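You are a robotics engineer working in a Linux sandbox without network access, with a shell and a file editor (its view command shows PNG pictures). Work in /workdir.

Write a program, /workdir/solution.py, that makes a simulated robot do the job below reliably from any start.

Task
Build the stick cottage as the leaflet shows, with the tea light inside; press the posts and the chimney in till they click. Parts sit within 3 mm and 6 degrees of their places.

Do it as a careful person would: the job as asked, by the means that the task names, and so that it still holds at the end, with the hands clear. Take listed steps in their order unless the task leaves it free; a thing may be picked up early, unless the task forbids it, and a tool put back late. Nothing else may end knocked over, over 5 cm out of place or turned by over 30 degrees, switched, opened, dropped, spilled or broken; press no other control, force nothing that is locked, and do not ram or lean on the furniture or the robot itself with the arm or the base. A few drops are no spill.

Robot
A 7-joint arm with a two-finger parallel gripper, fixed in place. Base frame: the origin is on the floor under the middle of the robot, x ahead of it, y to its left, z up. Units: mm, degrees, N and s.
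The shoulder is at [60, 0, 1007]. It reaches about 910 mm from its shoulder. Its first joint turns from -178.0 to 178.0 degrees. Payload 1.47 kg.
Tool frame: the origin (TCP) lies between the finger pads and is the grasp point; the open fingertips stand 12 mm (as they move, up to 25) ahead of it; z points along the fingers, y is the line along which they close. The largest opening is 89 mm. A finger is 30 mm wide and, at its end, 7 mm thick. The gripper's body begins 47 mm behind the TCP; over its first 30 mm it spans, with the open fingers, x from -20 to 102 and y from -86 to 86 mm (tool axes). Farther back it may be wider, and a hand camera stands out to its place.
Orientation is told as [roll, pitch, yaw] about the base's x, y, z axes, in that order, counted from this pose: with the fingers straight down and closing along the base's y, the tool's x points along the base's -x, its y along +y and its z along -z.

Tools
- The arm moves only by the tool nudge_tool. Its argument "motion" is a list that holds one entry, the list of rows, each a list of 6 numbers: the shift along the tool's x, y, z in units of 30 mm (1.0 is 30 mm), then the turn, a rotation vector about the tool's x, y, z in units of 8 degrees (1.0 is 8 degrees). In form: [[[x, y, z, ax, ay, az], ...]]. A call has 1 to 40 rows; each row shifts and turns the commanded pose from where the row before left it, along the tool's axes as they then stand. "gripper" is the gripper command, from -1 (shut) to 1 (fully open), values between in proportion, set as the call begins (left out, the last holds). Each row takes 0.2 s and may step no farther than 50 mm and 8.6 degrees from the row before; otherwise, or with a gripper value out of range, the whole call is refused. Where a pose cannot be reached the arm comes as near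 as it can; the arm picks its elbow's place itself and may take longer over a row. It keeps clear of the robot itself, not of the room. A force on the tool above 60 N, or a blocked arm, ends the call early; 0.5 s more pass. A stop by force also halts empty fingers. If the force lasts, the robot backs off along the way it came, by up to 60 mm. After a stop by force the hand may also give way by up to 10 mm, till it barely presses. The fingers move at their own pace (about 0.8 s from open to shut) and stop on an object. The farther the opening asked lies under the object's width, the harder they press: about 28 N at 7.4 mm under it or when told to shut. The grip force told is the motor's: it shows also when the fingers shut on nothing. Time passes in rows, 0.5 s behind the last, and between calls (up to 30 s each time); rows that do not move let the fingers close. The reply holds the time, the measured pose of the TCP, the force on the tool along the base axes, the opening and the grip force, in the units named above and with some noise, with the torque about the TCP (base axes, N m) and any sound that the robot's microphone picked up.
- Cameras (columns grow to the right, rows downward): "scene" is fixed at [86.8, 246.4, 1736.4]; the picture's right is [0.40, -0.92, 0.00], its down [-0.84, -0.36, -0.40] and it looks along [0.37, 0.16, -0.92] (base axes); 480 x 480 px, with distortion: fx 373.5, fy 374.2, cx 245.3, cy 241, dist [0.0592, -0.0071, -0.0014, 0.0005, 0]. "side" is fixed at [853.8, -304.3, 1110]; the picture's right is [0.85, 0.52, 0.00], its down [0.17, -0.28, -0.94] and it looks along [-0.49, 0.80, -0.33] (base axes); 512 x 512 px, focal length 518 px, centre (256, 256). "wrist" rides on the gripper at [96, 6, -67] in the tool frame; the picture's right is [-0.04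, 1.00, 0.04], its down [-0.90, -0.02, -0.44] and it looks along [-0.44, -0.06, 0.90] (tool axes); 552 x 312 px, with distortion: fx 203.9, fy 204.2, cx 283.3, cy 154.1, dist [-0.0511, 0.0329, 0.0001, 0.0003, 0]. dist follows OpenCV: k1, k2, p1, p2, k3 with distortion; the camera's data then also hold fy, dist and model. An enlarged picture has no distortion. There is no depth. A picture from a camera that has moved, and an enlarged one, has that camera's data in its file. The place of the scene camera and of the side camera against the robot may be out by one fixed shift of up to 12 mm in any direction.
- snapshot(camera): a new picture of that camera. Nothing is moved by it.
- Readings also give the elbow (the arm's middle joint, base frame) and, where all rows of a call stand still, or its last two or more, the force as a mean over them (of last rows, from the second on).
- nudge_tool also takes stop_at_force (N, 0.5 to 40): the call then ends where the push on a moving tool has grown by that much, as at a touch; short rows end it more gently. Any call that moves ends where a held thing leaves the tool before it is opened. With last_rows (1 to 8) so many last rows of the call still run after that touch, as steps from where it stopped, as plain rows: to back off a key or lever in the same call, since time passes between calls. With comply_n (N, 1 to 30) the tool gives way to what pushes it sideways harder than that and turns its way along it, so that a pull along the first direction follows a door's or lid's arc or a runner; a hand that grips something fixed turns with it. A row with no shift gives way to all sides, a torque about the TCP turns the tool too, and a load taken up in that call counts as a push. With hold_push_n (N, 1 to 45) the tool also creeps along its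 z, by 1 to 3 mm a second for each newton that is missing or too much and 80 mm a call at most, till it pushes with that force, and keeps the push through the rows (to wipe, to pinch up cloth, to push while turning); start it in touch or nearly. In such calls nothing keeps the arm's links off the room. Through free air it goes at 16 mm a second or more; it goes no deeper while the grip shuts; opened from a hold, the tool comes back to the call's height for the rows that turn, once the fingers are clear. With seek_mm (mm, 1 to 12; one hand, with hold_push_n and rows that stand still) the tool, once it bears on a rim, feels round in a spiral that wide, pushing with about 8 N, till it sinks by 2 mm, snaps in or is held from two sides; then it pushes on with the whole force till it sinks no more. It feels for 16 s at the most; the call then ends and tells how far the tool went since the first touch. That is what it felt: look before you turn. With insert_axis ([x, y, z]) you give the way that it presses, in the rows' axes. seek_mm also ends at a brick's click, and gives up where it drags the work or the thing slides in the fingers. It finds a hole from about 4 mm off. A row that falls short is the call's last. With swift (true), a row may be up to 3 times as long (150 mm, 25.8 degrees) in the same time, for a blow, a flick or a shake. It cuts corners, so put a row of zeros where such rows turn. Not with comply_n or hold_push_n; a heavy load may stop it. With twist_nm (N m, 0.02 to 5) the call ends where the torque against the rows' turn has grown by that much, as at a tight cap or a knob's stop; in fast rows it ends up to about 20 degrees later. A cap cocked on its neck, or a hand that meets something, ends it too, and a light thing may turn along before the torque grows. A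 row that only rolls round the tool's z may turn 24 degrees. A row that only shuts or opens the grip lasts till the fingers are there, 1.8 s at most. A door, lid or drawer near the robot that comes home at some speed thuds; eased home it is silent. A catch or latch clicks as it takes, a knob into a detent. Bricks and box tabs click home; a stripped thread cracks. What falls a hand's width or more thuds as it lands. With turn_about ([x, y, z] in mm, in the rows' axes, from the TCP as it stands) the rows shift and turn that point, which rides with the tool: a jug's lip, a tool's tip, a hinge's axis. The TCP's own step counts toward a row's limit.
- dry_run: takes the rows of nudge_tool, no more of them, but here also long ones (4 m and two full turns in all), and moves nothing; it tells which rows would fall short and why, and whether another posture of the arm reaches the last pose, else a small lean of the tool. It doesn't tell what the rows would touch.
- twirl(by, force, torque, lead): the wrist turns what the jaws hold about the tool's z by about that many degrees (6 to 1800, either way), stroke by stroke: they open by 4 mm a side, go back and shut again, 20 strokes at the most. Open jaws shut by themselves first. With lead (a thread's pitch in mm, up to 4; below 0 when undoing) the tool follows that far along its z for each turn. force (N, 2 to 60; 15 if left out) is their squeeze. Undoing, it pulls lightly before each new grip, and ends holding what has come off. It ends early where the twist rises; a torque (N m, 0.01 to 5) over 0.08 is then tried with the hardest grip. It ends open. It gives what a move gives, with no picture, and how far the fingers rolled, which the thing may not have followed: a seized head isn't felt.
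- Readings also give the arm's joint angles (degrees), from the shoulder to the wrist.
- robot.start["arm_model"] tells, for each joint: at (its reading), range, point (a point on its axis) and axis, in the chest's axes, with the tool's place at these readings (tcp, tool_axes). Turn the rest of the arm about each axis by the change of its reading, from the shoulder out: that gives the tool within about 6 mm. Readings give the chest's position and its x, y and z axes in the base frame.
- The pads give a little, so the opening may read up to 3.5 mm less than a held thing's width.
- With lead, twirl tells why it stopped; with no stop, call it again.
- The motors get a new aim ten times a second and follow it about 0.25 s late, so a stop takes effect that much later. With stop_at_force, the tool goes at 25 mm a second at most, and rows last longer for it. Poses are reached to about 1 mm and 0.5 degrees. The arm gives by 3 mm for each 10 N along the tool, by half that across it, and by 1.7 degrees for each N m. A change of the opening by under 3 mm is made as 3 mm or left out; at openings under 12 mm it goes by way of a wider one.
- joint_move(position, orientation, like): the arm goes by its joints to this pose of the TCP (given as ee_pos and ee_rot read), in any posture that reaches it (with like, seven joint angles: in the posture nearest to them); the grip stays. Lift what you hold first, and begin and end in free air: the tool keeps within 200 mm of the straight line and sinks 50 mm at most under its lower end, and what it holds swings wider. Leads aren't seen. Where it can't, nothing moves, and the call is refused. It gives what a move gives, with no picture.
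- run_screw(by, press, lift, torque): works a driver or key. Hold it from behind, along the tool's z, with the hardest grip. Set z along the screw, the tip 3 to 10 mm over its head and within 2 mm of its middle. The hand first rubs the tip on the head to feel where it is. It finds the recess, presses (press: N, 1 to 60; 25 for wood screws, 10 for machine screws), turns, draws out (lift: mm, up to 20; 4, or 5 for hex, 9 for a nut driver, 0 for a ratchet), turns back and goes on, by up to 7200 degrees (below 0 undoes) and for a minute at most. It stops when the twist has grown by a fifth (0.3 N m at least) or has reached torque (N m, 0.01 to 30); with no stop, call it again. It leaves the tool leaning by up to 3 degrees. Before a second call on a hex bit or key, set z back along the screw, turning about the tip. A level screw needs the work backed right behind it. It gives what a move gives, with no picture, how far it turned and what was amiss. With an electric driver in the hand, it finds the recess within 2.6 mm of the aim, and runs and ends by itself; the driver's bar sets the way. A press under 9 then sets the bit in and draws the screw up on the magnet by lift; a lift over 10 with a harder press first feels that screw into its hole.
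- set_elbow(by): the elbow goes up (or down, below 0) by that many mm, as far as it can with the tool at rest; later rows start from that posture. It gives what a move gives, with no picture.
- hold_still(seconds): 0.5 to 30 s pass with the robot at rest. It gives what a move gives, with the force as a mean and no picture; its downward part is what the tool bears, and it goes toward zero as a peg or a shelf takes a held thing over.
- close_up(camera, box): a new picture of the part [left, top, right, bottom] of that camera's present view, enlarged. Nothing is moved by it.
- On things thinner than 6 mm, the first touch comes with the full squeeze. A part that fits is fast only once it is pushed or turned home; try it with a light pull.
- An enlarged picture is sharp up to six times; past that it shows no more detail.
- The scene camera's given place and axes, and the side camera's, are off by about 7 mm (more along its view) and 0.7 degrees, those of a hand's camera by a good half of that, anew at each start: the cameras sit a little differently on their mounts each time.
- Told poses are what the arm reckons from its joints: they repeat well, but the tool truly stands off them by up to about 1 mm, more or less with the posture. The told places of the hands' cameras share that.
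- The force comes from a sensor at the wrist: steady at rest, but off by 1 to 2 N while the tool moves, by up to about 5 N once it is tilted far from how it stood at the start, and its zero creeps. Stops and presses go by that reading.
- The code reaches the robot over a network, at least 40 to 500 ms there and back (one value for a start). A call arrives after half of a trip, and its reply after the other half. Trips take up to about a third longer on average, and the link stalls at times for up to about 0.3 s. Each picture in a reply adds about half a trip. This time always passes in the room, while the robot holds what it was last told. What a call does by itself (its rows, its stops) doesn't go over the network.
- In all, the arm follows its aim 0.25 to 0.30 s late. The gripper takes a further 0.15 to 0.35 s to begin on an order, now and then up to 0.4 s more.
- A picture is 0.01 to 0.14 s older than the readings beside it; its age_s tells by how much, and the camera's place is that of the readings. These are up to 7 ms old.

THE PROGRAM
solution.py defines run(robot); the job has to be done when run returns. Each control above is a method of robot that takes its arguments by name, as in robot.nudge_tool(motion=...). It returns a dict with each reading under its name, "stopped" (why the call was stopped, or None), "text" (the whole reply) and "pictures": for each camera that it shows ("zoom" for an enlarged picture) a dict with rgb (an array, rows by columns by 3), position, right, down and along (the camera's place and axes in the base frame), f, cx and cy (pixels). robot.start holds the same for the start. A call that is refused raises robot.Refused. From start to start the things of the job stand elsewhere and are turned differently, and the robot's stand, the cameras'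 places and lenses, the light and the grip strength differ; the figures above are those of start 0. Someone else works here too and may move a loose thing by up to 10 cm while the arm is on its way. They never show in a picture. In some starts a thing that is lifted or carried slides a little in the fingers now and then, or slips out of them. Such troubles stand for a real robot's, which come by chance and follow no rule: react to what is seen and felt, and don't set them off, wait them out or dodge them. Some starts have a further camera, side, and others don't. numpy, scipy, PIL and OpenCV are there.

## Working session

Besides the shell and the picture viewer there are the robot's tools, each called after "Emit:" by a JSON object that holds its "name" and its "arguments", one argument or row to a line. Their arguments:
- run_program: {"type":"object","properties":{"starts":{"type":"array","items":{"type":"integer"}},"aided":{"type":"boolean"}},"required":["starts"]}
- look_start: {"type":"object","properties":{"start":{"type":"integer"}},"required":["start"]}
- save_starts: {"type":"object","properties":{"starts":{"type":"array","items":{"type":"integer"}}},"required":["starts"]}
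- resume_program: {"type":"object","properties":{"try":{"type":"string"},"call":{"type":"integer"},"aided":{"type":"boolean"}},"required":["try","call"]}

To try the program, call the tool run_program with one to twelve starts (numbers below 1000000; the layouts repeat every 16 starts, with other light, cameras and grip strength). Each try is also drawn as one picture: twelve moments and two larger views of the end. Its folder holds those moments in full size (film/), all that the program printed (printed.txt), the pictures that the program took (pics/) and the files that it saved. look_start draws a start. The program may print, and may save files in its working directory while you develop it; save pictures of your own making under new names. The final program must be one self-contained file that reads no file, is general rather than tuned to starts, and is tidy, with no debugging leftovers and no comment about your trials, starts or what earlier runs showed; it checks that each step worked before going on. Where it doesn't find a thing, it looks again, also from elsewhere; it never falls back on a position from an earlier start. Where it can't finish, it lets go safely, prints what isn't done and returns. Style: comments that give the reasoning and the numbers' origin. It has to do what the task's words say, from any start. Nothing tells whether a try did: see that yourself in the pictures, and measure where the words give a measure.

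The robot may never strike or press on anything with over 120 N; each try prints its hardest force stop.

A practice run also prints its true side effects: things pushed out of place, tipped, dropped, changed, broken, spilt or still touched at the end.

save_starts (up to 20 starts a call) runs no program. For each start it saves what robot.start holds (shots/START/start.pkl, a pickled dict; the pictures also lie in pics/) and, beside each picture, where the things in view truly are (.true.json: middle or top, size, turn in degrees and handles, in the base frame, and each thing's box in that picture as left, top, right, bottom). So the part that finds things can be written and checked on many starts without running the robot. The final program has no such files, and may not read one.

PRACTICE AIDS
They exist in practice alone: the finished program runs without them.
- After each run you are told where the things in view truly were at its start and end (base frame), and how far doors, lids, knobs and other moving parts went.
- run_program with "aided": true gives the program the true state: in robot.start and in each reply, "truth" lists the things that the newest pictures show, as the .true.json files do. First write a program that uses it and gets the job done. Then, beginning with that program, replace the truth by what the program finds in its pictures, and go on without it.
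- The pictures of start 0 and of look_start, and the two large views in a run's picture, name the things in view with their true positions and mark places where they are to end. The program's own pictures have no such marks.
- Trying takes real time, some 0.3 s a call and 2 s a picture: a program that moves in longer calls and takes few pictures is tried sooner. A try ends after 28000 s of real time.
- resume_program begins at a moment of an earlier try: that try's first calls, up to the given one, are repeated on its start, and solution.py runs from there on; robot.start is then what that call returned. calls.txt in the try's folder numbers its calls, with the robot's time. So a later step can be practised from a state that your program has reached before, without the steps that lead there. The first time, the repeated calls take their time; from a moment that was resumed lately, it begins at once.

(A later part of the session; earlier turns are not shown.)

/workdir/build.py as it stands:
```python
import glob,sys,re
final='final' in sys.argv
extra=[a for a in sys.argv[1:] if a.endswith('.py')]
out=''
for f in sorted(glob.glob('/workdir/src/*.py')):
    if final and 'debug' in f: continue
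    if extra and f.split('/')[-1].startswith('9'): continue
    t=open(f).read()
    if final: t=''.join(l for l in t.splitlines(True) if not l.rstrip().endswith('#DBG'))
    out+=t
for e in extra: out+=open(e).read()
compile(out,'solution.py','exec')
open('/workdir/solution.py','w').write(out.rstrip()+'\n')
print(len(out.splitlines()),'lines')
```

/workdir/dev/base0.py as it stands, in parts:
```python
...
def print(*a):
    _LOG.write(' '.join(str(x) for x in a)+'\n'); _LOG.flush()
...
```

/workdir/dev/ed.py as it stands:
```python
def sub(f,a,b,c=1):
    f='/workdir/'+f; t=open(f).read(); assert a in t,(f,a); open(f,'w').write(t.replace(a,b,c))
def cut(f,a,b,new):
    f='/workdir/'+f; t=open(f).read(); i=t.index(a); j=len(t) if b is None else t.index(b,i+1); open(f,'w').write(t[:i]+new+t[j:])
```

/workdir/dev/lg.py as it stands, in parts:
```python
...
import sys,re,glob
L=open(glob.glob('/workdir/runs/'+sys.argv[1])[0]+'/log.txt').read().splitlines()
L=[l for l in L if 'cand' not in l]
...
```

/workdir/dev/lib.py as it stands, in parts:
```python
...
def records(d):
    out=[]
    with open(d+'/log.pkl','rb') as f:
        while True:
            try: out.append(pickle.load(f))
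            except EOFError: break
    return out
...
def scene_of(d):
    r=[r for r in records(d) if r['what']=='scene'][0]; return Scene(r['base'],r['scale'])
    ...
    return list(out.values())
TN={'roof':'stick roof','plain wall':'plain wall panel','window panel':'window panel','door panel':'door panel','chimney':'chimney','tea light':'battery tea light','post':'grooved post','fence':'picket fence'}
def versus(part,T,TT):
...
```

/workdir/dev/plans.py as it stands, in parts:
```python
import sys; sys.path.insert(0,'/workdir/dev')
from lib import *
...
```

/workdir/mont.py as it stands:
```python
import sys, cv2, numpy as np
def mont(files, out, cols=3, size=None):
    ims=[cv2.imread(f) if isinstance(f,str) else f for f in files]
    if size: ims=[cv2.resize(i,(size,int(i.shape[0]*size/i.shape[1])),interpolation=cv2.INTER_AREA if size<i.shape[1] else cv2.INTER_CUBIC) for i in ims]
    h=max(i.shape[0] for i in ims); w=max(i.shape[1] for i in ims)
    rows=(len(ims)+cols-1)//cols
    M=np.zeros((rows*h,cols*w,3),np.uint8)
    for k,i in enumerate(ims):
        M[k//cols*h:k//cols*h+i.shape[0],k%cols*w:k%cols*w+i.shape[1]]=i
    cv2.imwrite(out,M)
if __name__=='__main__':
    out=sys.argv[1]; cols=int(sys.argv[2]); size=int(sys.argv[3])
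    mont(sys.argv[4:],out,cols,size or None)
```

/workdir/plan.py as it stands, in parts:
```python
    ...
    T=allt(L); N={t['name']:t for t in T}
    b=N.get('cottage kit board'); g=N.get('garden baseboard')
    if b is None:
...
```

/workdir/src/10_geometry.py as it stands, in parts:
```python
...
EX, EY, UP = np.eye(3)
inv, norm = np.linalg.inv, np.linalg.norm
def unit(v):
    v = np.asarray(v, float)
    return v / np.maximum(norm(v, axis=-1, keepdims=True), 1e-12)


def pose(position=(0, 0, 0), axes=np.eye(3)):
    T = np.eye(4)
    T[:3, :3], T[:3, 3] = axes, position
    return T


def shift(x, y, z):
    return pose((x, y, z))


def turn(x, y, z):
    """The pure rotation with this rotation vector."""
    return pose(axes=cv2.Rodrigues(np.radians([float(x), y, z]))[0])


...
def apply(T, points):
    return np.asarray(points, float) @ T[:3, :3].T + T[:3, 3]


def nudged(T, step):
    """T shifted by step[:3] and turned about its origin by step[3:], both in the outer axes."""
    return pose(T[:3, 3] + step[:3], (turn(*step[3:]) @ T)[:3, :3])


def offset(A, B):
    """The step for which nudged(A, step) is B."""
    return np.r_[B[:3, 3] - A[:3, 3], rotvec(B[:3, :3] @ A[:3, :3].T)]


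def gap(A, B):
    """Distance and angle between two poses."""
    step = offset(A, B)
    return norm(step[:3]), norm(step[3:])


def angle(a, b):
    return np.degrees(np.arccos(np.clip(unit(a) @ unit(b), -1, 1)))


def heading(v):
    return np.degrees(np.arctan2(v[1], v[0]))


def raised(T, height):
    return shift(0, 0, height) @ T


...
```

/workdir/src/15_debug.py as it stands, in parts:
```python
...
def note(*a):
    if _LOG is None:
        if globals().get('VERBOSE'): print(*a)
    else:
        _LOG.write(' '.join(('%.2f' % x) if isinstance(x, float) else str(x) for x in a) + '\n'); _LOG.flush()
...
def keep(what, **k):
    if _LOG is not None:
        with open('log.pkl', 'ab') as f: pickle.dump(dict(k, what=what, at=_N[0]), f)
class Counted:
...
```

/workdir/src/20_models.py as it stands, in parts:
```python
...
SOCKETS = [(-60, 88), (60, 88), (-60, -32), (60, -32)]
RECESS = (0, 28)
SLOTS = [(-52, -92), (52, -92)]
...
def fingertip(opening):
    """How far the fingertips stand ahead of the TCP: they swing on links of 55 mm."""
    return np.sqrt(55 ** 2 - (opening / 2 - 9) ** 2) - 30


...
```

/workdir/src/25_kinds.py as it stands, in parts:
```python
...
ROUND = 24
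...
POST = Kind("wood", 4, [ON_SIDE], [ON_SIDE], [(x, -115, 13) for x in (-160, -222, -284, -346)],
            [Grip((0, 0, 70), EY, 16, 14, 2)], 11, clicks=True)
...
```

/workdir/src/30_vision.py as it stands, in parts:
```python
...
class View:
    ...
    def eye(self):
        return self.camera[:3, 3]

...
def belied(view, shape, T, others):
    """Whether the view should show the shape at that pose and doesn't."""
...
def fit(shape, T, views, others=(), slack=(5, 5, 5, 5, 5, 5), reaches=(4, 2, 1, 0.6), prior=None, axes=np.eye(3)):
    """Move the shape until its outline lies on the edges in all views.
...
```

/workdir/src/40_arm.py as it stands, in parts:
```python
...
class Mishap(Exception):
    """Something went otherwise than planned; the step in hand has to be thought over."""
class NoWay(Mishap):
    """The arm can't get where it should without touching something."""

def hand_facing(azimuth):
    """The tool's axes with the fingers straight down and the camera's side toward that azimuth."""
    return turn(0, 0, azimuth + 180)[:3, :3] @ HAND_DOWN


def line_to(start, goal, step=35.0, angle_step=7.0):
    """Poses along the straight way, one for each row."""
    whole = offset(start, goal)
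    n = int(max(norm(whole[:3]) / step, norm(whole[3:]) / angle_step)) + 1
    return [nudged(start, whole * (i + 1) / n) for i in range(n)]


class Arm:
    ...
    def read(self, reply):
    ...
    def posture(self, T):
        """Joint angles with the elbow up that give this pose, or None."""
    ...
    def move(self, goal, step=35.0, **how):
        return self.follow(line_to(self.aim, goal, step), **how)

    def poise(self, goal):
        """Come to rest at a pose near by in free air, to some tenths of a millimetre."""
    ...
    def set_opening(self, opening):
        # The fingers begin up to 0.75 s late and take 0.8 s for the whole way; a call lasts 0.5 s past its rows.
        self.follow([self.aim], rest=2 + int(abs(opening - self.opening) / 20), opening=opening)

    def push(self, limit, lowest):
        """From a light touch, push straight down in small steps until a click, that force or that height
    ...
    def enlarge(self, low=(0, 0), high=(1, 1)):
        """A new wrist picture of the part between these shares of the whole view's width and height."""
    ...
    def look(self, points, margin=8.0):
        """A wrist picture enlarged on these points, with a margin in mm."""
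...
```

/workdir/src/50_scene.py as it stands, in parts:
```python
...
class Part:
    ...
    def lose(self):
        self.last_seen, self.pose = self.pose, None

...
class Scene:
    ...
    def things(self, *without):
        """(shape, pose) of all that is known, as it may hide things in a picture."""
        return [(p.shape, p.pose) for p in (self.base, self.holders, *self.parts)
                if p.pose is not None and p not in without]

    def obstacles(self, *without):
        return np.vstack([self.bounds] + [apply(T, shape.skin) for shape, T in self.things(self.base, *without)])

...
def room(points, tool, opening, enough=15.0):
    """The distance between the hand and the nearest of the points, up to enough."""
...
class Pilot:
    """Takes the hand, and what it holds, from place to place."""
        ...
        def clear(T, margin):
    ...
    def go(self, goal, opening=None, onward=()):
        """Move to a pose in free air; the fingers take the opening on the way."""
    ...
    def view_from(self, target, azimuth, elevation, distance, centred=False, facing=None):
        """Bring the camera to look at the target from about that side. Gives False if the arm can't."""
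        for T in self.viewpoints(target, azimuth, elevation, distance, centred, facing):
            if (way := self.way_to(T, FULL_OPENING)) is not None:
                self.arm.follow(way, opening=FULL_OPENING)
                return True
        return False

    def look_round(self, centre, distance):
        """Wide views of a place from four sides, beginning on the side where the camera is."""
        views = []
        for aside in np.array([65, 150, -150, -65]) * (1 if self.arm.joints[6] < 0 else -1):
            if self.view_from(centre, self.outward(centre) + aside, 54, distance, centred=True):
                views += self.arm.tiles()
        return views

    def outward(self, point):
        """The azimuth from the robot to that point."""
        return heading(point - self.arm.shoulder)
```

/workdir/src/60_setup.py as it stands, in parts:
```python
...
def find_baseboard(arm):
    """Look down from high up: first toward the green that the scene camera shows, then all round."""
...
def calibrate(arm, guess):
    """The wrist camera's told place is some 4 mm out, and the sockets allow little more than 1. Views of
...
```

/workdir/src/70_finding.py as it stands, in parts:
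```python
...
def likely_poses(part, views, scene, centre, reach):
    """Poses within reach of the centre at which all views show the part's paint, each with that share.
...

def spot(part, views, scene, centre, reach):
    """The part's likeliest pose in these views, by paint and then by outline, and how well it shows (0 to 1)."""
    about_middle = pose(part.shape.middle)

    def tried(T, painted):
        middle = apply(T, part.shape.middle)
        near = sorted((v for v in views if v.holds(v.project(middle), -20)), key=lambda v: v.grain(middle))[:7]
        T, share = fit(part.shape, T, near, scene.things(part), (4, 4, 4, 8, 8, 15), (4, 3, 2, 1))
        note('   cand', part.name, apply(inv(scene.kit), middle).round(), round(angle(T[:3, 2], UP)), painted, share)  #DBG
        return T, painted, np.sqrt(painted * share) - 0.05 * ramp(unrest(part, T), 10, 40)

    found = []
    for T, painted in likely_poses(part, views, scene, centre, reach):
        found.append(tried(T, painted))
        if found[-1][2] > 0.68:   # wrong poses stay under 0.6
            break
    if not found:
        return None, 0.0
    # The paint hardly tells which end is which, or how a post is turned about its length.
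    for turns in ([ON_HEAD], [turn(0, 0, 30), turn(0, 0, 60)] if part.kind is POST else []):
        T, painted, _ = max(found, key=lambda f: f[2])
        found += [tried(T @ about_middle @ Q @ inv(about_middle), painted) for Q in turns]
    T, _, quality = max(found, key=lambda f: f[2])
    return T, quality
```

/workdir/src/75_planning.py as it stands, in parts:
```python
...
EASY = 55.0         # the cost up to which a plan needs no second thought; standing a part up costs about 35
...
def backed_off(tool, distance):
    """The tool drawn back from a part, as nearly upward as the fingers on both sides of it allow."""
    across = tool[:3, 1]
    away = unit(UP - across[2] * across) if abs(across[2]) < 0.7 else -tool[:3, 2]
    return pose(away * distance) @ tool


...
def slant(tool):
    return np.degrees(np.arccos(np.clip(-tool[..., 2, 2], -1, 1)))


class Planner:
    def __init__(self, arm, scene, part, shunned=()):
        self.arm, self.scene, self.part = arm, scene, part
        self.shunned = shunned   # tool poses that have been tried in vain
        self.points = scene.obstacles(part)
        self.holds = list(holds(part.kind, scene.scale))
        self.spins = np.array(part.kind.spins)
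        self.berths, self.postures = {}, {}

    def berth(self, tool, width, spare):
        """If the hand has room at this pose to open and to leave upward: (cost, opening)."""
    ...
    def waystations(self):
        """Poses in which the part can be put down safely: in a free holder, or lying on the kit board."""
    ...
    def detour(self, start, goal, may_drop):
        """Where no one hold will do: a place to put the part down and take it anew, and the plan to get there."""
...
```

```bash
cd /workdir && python3 - <<'E'
import sys; sys.path.insert(0,'dev')
from ed import *
sub('src/75_planning.py','class Planner:','''def strain(joints):
    """A cost for a wrist turned near its end, a wrist near straight or an elbow near straight."""
    return 0.2 * max(0, abs(joints[6]) - 135) + 0.3 * max(0, 20 - joints[5]) + 0.3 * max(0, 55 - joints[3])


class Planner:''')
E
export OMP_NUM_THREADS=1 OPENBLAS_NUM_THREADS=1; (python3 dev/plans.py 0 2 5 10 > /tmp/a.txt 2>&1 &  python3 dev/plans.py 9 11 6 1 > /tmp/b.txt 2>&1; wait); cat /tmp/a.txt /tmp/b.txt | sed 's/po c[0-2] 0\/0|//g'
```

```text
0 te c1 0/0|pl c8 15/15 k3|wi c36 21/0 k21|wi c1 0/0|do c1 0/0|ro c1 0/0|ch c43 45/45|fe c31 30/30 5s|fe c33 30/30 6s
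2 te c1 0/0|pl c0 0/0|wi c1 0/0|wi c1 0/0|do c1 0/0|ro c1 0/0|ch NONE|DETOUR None 6s|fe c30 30/30 5s|fe c29 30/30 6s
5 te c0 0/0|pl c4 15/15|wi c20 17/15 k9|wi c1 0/0|do c1 0/0|ro c1 0/0|ch NONE 3s|DETOUR (array([-396., -125.,    8.]), 29) 14s|fe c33 45/45 6s|fe c34 45/45 6s
10 te c1 0/0|pl c0 0/0|wi c1 0/0|wi c1 0/0|do c1 0/0|ro c0 0/0|ch c64 5/90 5s|fe c33 45/45 6s|fe c36 45/45 7s
9 te c1 0/0|pl c8 15/15 k3|wi c29 21/15 k15|wi c1 0/0|do c1 0/0|ro c1 0/0|ch c18 30/30|fe c28 30/30 5s|fe c30 30/30 5s
11 po c4 15/15|te c1 0/0|pl NONE 6s|DETOUR None 7s|wi c29 21/15 k15|wi c1 0/0|do c1 0/0|ro c0 0/0|ch NONE|DETOUR None 3s|fe c29 30/30 5s|fe c30 30/30 5s
6 te c1 0/0|pl c9 15/15|wi c24 19/15 k12|wi c1 0/0|do c1 0/0|ro c1 0/0|ch c60 0/90 3s|fe c29 30/30 5s|fe c31 30/30 6s
1 te c1 0/0|pl c0 0/0|wi c1 0/0|wi c1 0/0|do c1 0/0|ro c1 0/0|ch c48 25/60 5s|fe c33 30/30 6s|fe c34 30/30 7s
```

```bash
cd /workdir && cat > src/80_builder.py <<'E'
# ----------------------------------------------------------------------------
# Building: find a part, take it, set it in, see that it sits.
# ----------------------------------------------------------------------------

SURE = 0.58   # how well a part has to show to count as found
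HOVER = 55    # from this far back the fingertips clear a post's pin, and the camera sees a whole panel


class Builder:
    def __init__(self, arm, scene):
        self.arm, self.scene, self.pilot = arm, scene, Pilot(arm, scene)
        self.shunned = []   # tool poses that led nowhere in the present step

    # Seeing ------------------------------------------------------------------

    def on_kit(self, x, y):
        return apply(self.scene.kit, np.array([x, y, 30]) * self.scene.scale)

    def survey(self):
        """Find all parts before touching any, so that the hand knows what to keep clear of."""
        scene = self.scene
        views = [view for at in ((-300, -10), (0, -70), (320, -20)) for view in self.pilot.look_round(self.on_kit(*at), 330)]
        for part in scene.parts:
            part.pose, quality = spot(part, views, scene, scene.kit[:3, 3], 620)
            note('spotted', part.name, float(quality))  #DBG
            if quality < SURE:
                part.lose()
        for part in scene.parts:
            if part.pose is None:
                self.search(part)

    def search(self, part, hunches=()):
        """Look for a part from all sides: first where it was last seen, then all over the kit."""
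        places = [self.on_kit(x, y) for x in (-380, -190, 0, 190, 380) for y in (-110, 70)]
        if part.last_seen is not None:
            last = np.r_[apply(part.last_seen, part.shape.middle)[:2], places[0][2]]
            places = [last] + sorted(places, key=lambda place: norm(place - last))
        views = []
        for place in places:
            views = views[-32:] + self.pilot.look_round(place, 280)
            T, quality = spot(part, views, self.scene, place, 260, hunches)
            note('searched', part.name, float(quality), T is not None and apply(T, part.shape.middle))  #DBG
            if quality >= SURE:
                part.pose = T
                return
        raise Hopeless(f"the {part.name} is nowhere to be seen")

    def confirm(self, part, views, slack=(2, 2, 0.7, 1, 1, 4)):
        """Add a picture from where the hand is and refine the part's pose by all of them."""
        others = self.scene.things(part)
        views.append(self.arm.look(part.corners))
        T, share = fit(part.shape, part.pose, views, others, slack)
        note('confirm', offset(part.pose, T), share)  #DBG
        if any(belied(view, part.shape, T, others) for view in views):
            part.lose()
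            raise Mishap(f"the {part.name} isn't where it was")
        part.pose = T

    def check_hold(self):
        """See how the part lies in the fingers now: it may have slid or turned between the pads."""
        arm, pilot, part = self.arm, self.pilot, self.pilot.held
        others, axes, expected = self.scene.things(part), arm.tool[:3, :3], arm.tool @ pilot.in_hand
        view = arm.look(apply(expected, part.shape.hull), 14)
        best, share = fit(part.shape, expected, [view], others, (1, 0.5, 1, 1, 1, 1), (2, 1, 0.6), axes=axes)
        note('hold', offset(pilot.in_hand, inv(arm.tool) @ best), share)  #DBG
        keep('hold', name=part.name, H=pilot.in_hand, poses=[p.pose for p in self.scene.parts], index=self.scene.parts.index(part))  #DBG
        share += 0.08   # a free fit always finds a few more edges
        for dx, dz, by in ((0, 0, 0), (5, 0, 0), (-5, 0, 0), (0, 5, 0), (0, 10, 0), (0, 0, 8), (0, 0, -8)):
            guess = arm.tool @ shift(dx, 0, dz + 12) @ turn(0, by, 0) @ shift(0, 0, -12) @ pilot.in_hand
            T, fitting = fit(part.shape, guess, [view], others, (5, 0.5, 5, 1, 8, 1), prior=expected, axes=axes)
            if fitting > share:
                best, share = T, fitting
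                note('SLID', offset(pilot.in_hand, inv(arm.tool) @ best), share)  #DBG
        if belied(view, part.shape, best, others):
            raise Mishap(f"the {part.name} doesn't show in the fingers")
        pilot.in_hand = inv(arm.tool) @ best

    def check_host(self, host):
        """See the baseboard or roof from the posture in which the part will go in. That takes out the arm's own
        error there, and whatever the kit has crept under the presses."""
        arm, pilot = self.arm, self.pilot
        others = self.scene.things(host, pilot.held) + [(pilot.held.shape, arm.tool @ pilot.in_hand)]
        T, share = fit(host.shape, host.pose, [arm.look(host.corners)], others, (1.5, 1.5, 0.05, 0.02, 0.02, 0.15), (3, 2, 1, 0.6))
        note('host', offset(host.pose, T), share)  #DBG
        if share > 0.4:
            host.pose = T

    # Handling ----------------------------------------------------------------

    def approach(self, goal, start, opening=None):
        """Go to the start of a straight way to the goal; a goal that the arm can't get to is not planned again."""
        try:
            self.pilot.go(start, opening, onward=line_to(start, goal))
        except NoWay:
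            self.shunned.append(goal)
            raise

    def take(self, part, plan):
        arm, pilot, views = self.arm, self.pilot, []
        pick = part.pose @ plan.taking
        self.approach(pick, backed_off(pick, HOVER), plan.approach)
        self.confirm(part, views)
        pick = part.pose @ plan.taking
        arm.move(backed_off(pick, 40), rest=0)
        if arm.move(pick, step=5, touch=5) and gap(arm.tool, pick)[0] > 3:
            part.lose()
            raise Mishap(f"the hand met something on its way to the {part.name}")
        self.confirm(part, views)   # someone may have moved it meanwhile
        # Closing centres the part and turns it to the pads; in their plane it stays as it was seen.
        miss = offset(np.eye(4), inv(part.pose @ plan.taking) @ arm.tool) * (1, 0, 1, 0, 1, 0)
        arm.set_opening(0)
        if not max(1, plan.width - 4.5) < arm.opening < plan.width + 4:
            part.lose()
            arm.set_opening(plan.approach)
            raise Mishap(f"the fingers didn't close on the {part.name}")
        pilot.held, pilot.in_hand = part, inv(plan.hold @ nudged(np.eye(4), miss))
        if arm.move(raised(arm.aim, max(30, part.kind.entry + 4)), step=5, touch=15):
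            self.let_go(plan.approach)
            self.shunned.append(pick)
            raise Mishap(f"the {part.name} doesn't come free")

    def lower(self, tool, entry):
        """Go down to this pose, easing over chamfers and through tight grooves. Gives False if a rim is in the way."""
        arm, bottom = self.arm, tool[2, 3] - 2
        for _ in range(12):
            inside = arm.tool[2, 3] < tool[2, 3] + entry - 10   # grooves rub with up to 4 N
            if not arm.move(raised(arm.aim, bottom - arm.aim[2, 3]), step=4 if inside else 2.5, touch=7 if inside else 3):
                return True
            if arm.tool[2, 3] > tool[2, 3] + 2.5 and arm.push(6, max(arm.tool[2, 3] - 3, bottom)):
                break
            if arm.tool[2, 3] < tool[2, 3] + 2.5:
                break
        note('lowered', offset(tool, arm.tool))  #DBG
        return arm.tool[2, 3] < tool[2, 3] + 3.5

    def put(self, plan, host, seat, press=False):
        """Set the held part into a seat on the host, and let go."""
        arm, pilot, part = self.arm, self.pilot, self.pilot.held
        entry = part.kind.entry * self.scene.scale

        def tool(height):
            return raised(host.pose @ seat @ plan.spin @ inv(pilot.in_hand), height)

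        self.approach(tool(plan.short), tool(entry + 22))
        # If it doesn't go in where it is seen to belong, try round about there.
        for dx, dy in ((0, 0), (0, 0), (1.5, 0), (-1.5, 0), (0, 1.5), (0, -1.5)):
            self.check_hold()
            arm.move(tool(entry + 8), step=8)
            self.check_hold()
            self.check_host(host)
            aside, clicks = pose(unit(np.cross(arm.tool[:3, 1], UP)) * dx + arm.tool[:3, 1] * dy), arm.clicks
            arm.poise(aside @ tool(entry + 3))
            if self.lower(tool(plan.short), entry - plan.short):
                if press and not plan.short and arm.clicks == clicks:
                    arm.push(30, arm.tool[2, 3] - 2.5)   # the click takes 1.2 mm; more is the part sliding in the fingers
                part.clicked = arm.clicks > clicks
                return self.let_go(plan.release, host.pose @ seat @ plan.spin)
            arm.move(raised(arm.aim, tool(entry + 8)[2, 3] - arm.aim[2, 3]), step=5)
        self.shunned.append(tool(plan.short))
        raise Mishap(f"the {part.name} doesn't go in")

    def let_go(self, opening, expected=None):
        """Open the fingers, draw back and see how the part has settled."""
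        arm, pilot, part, views = self.arm, self.pilot, self.pilot.held, []
        part.pose, pilot.held = arm.tool @ pilot.in_hand if expected is None else expected, None
        arm.set_opening(opening)
        views.append(arm.look(part.corners))
        arm.move(backed_off(arm.aim, HOVER), step=12)
        self.confirm(part, views, (1, 1, 3, 2, 2, 3))

    def press_home(self, part):
        """Where the grip slides before the click comes, press from above with the fingertips: on a chimney's cap,
        or on a post's prongs, either side of its pin."""
        arm, scene = self.arm, self.scene
        height, opening = (84, 6) if part.kind is POST else (25, 0)
        top, points = apply(part.pose, (0, 0, height * scene.scale)), scene.obstacles(part)
        options = []
        for side in range(0, 360, 90):
            T = pose(top + fingertip(opening) * UP, hand_facing(heading(scene.base.pose[:3, 0]) + side))
            if room(points, T, opening) > 5 and (q := arm.posture(T)) is not None:
                options.append((strain(q) + np.abs(q - arm.joints).max() / 60, side, T))
        if not options:
            raise NoWay(f"there is no room to press the {part.name}")
        T, clicks = min(options)[2], arm.clicks
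        self.approach(T, raised(T, 25))
        arm.set_opening(opening)
        arm.poise(raised(T, 12))
        if arm.move(raised(T, -4), step=2.5, touch=3):
            arm.push(50, T[2, 3] - 5)   # push fits take up to 42 N
        arm.move(raised(arm.aim, 30), step=12)
        part.clicked = arm.clicks > clicks
        self.confirm(part, [], (1, 1, 3, 2, 2, 3))

    def bring(self, part, host, seat):
        """Move the part to its seat, or, where no single hold will do, to where it can be taken anew."""
        scene, goal = self.scene, host.pose @ seat
        planner = Planner(self.arm, scene, part, self.shunned)
        may_drop = part.kind.entry - 6   # it is guided once it is 6 mm in
        keep('plan', index=scene.parts.index(part), poses=[p.pose for p in scene.parts], seated=[p.seated for p in scene.parts], goal=goal, base=scene.base.pose, n=getattr(self.arm.robot, 'n', 0), shunned=self.shunned)  #DBG
        plan, direct = planner.plan(part.pose, goal, may_drop, EASY), True
        if plan is None and (detour := planner.detour(part.pose, goal, may_drop)) is not None:
            host, seat, plan, direct = scene.holders, inv(scene.holders.pose) @ detour[0], detour[1], False
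        if (plan := plan or planner.plan(part.pose, goal, may_drop)) is None:
            part.lose()
            raise Mishap(f"there is no way to take the {part.name} as it lies")
        note('PLAN', part.name, direct, plan.cost, 'slant', float(slant(part.pose @ plan.taking)), float(slant(host.pose @ seat @ plan.spin @ plan.hold)), 'askew', gap(plan.taking, plan.hold)[1], 'short', plan.short, 'w', plan.width)  #DBG
        self.take(part, plan)
        self.put(plan, host, seat, press=direct and part.kind.clicks)

    def recover(self):
        """After a mishap: get the fingers empty without dropping anything, and the hand clear."""
        arm, pilot, part = self.arm, self.pilot, self.pilot.held
        if part is not None and arm.opening < 1:
            part.pose, pilot.held = arm.tool @ pilot.in_hand, None
            part.lose()
        elif part is not None:
            return self.lay_down()
        arm.move(backed_off(arm.aim, HOVER), step=12)

    def lay_down(self):
        """Put the held part down gently, at a waystation if this hold allows one."""
        arm, pilot, part = self.arm, self.pilot, self.pilot.held
        planner = Planner(arm, self.scene, part)
        options = []
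        for station, spin in itertools.product(planner.waystations(), part.kind.spins):
            T = station @ spin @ inv(pilot.in_hand)
            if slant(T) < 80 and (berth := planner.berth(T, arm.opening, 5)) and planner.posture(T) is not None:
                options.append((slant(T) ** 2 / 150 + berth[0], len(options), T, berth[1]))
        for _, _, T, opening in sorted(options)[:6]:
            try:
                self.approach(T, raised(T, 40))
            except NoWay:
                continue
            arm.move(raised(T, -15), step=3, touch=3)
            return self.let_go(opening)
        raise Hopeless(f"there is no place to put the {part.name} down")

    # Steps -------------------------------------------------------------------

    def sits(self, part, goal):
        """Within the task's 3 mm and 6 degrees, less a little for the measurement. A part that is yet to click
        stands 1.2 mm higher."""
        miss = part.middle - apply(goal, part.shape.middle) - UP * 1.2 * (part.kind.clicks and not part.clicked)
        turned = angle(part.pose[:3, 2], goal[:3, 2])
        if part.kind.folds != ROUND:
            turned = min(gap(part.pose, goal @ spin)[1] for spin in part.kind.spins)
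        note('sits', miss, float(turned)) if norm(miss) < 20 else None  #DBG
        return norm(miss) < 2.7 and turned < 5

    def carry_out(self, step):
        scene, self.shunned = self.scene, []
        host = next(p for p in (scene.base, *scene.parts) if p.name == step.host)
        seat = pose(np.array(step.place) * scene.scale) @ turn(0, 0, step.yaw)
        part = min((p for p in scene.parts if p.name == step.part and not p.seated),
                   key=lambda p: gap(p.pose, host.pose @ seat)[0])
        note('STEP', step.part)  #DBG
        for _ in range(12):
            try:
                if self.pilot.held is not None or part.pose is None:
                    self.recover()
                if part.pose is None:
                    self.search(part, [host.pose @ seat])
                if not self.sits(part, host.pose @ seat):
                    self.bring(part, host, seat)
                elif part.kind.clicks and not part.clicked:
                    self.press_home(part)
                else:
                    part.seated = True
                    return
            except Mishap as mishap:
                print(f"{step}: {mishap}; trying again")
                note('MISHAP', mishap)  #DBG
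        raise Hopeless(f"the {part.name} won't go into its place")


E
cat > src/90_run.py <<'E'
# ----------------------------------------------------------------------------
# The job.
# ----------------------------------------------------------------------------


@dataclass
class Step:
    number: int   # on the leaflet
    part: str
    place: tuple  # of the part's origin on its host
    yaw: float = 0.0
    host: str = "baseboard"

    def __str__(self):
        return f"step {self.number} ({self.part})"


# The leaflet's first step, the baseboard, lies ready.
STEPS = [*(Step(2, "post", (*at, 0)) for at in SOCKETS),
         Step(3, "tea light", (*RECESS, -8)),
         Step(4, "plain wall", (0, 88, 0)),
         *(Step(5, "window panel", (x, 28, 0), yaw=90) for x in (60, -60)),
         Step(6, "door panel", (0, -32, 0)),
         Step(7, "roof", (*RECESS, 83.5)),
         Step(8, "chimney", (0, 0, 70.5), host="roof"),
         *(Step(9, "fence", (*at, -12)) for at in SLOTS)]


def run(robot):
    robot = Counted(robot)  #DBG
    arm, to_do = Arm(robot), list(STEPS)
    try:
        builder = Builder(arm, calibrate(arm, find_baseboard(arm)))
        keep('scene', base=builder.scene.base.pose, scale=builder.scene.scale, start={k: v for k, v in robot.start.items() if k != 'pictures'}, lens=dict(arm.lens))  #DBG
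        builder.survey()
        while to_do:
            builder.carry_out(to_do[0])
            del to_do[0]
        builder.pilot.view_from(builder.scene.base.middle, builder.pilot.outward(builder.scene.base.middle) + 150, 50, 400)
        arm.enlarge()  #DBG
        print("The cottage is built.")
    except (Mishap, Hopeless) as trouble:
        print(f"Stopped: {trouble}. Not done: {', '.join(map(str, to_do))}.")
        note(traceback.format_exc())  #DBG
    except Exception: note(traceback.format_exc())  #DBG
E
python3 - <<'E'
import sys; sys.path.insert(0,'dev')
from ed import *
sub('src/40_arm.py','def hand_facing','''class Hopeless(Exception):
    """Trying again won't help."""


def hand_facing''')
sub('src/70_finding.py','def spot(part, views, scene, centre, reach):','def spot(part, views, scene, centre, reach, hunches=()):')
sub('src/70_finding.py','    for T, painted in likely_poses(part, views, scene, centre, reach):','    for T, painted in [(T, 0.7) for T in hunches] + likely_poses(part, views, scene, centre, reach):')
E
cat > dev/sm.py <<'E'
# summary of a run: mishaps and final truth against the seats
import sys; sys.path.insert(0,'/workdir/dev')
from lib import *
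import re
SE={'grooved post':[(x,y,41,0,90) for x,y in SOCKETS],'battery tea light':[(0,28,10.5,0,1)],'plain wall panel':[(0,88,39.6,0,180)],'window panel':[(x,28,39.6,90,180) for x in(-60,60)],'door panel':[(0,-32,39.6,0,180)],'stick roof':[(0,28,119.5,0,180)],'chimney':[(0,28,162.5,0,1)],'picket fence':[(x,y,11.5,0,180) for x,y in SLOTS]}
for d in sorted(glob.glob('/workdir/runs/%03d_start*'%int(sys.argv[1])),key=lambda d:int(d.split('start')[1])):
    s=int(d.split('start')[1])
    if len(sys.argv)>2 and str(s) not in sys.argv[2:]: continue
    if not os.path.exists(d+'/log.txt'): continue
    L=open(d+'/log.txt').read().splitlines(); out=[]; step=''
    for l in L:
        m=re.match(r' +\.(\d+) t(\d+)',l)
        if m: call,t=m.groups()
        if l.startswith('STEP'): step=l[5:9]
        if l.startswith('MISHAP'): out.append('%s@%s:%s'%(step,call,l[7:75]))
        if l.startswith('SLID') and not (out and out[-1].startswith(step+'@'+call)): out.append('%s@%s:SLID'%(step,call))
        if l.startswith('PLAN') and ' False ' in l: out.append(step+':detour')
        if l.startswith('lowered') and float(l.replace('[',' ').split()[3])>3.5: out.append('%s@%s:rim'%(step,call))
        if l.startswith('searched'): out.append('search %s'%re.search(r'-?\d\.\d\d',l).group())
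        if 'heard' in l and 'snap' not in l: out.append('%s@%s:%s'%(step,call,l[l.index('heard')+8:]))
        if re.match(r'\w*\.?\w*(Error|Hopeless|NoWay|Mishap|Refused)',l): out.append('!! '+l[:110])
    res=''
    try:
        R=records(d); P=[r for r in R if r['what']=='pic']; sc=scene_of(d); TT=P[-1]['truth']
        if TT:
            b=[t for t in TT if t['name']=='garden baseboard']; B=sc.base.pose.copy()
            if b: res='creep %.1f '%norm(b[0]['centre'][:2]-B[:2,3]); B[:2,3]=b[0]['centre'][:2]
            e=[(min(norm(apply(B,np.array(q[:3])*sc.scale)-t['centre']) for q in SE[t['name']]),t['tilt'],t['name']) for t in TT if t['name'] in SE]
            res+='n%d worst %.1f %s tilt %d'%(len(e),max(e)[0],max(e)[2][-5:],max(x[1] for x in e))
    except Exception as ex: res=repr(ex)[:40]
    print('%d(L%d) t%s snaps %d %s %s|'%(s,s%16,t,sum('snap' in l for l in L),'BUILT' if 'is built' in open(d+'/printed.txt').read() else 'FAIL',res),'; '.join(out)[:900])
E
python3 build.py
```

```text
1761 lines
```

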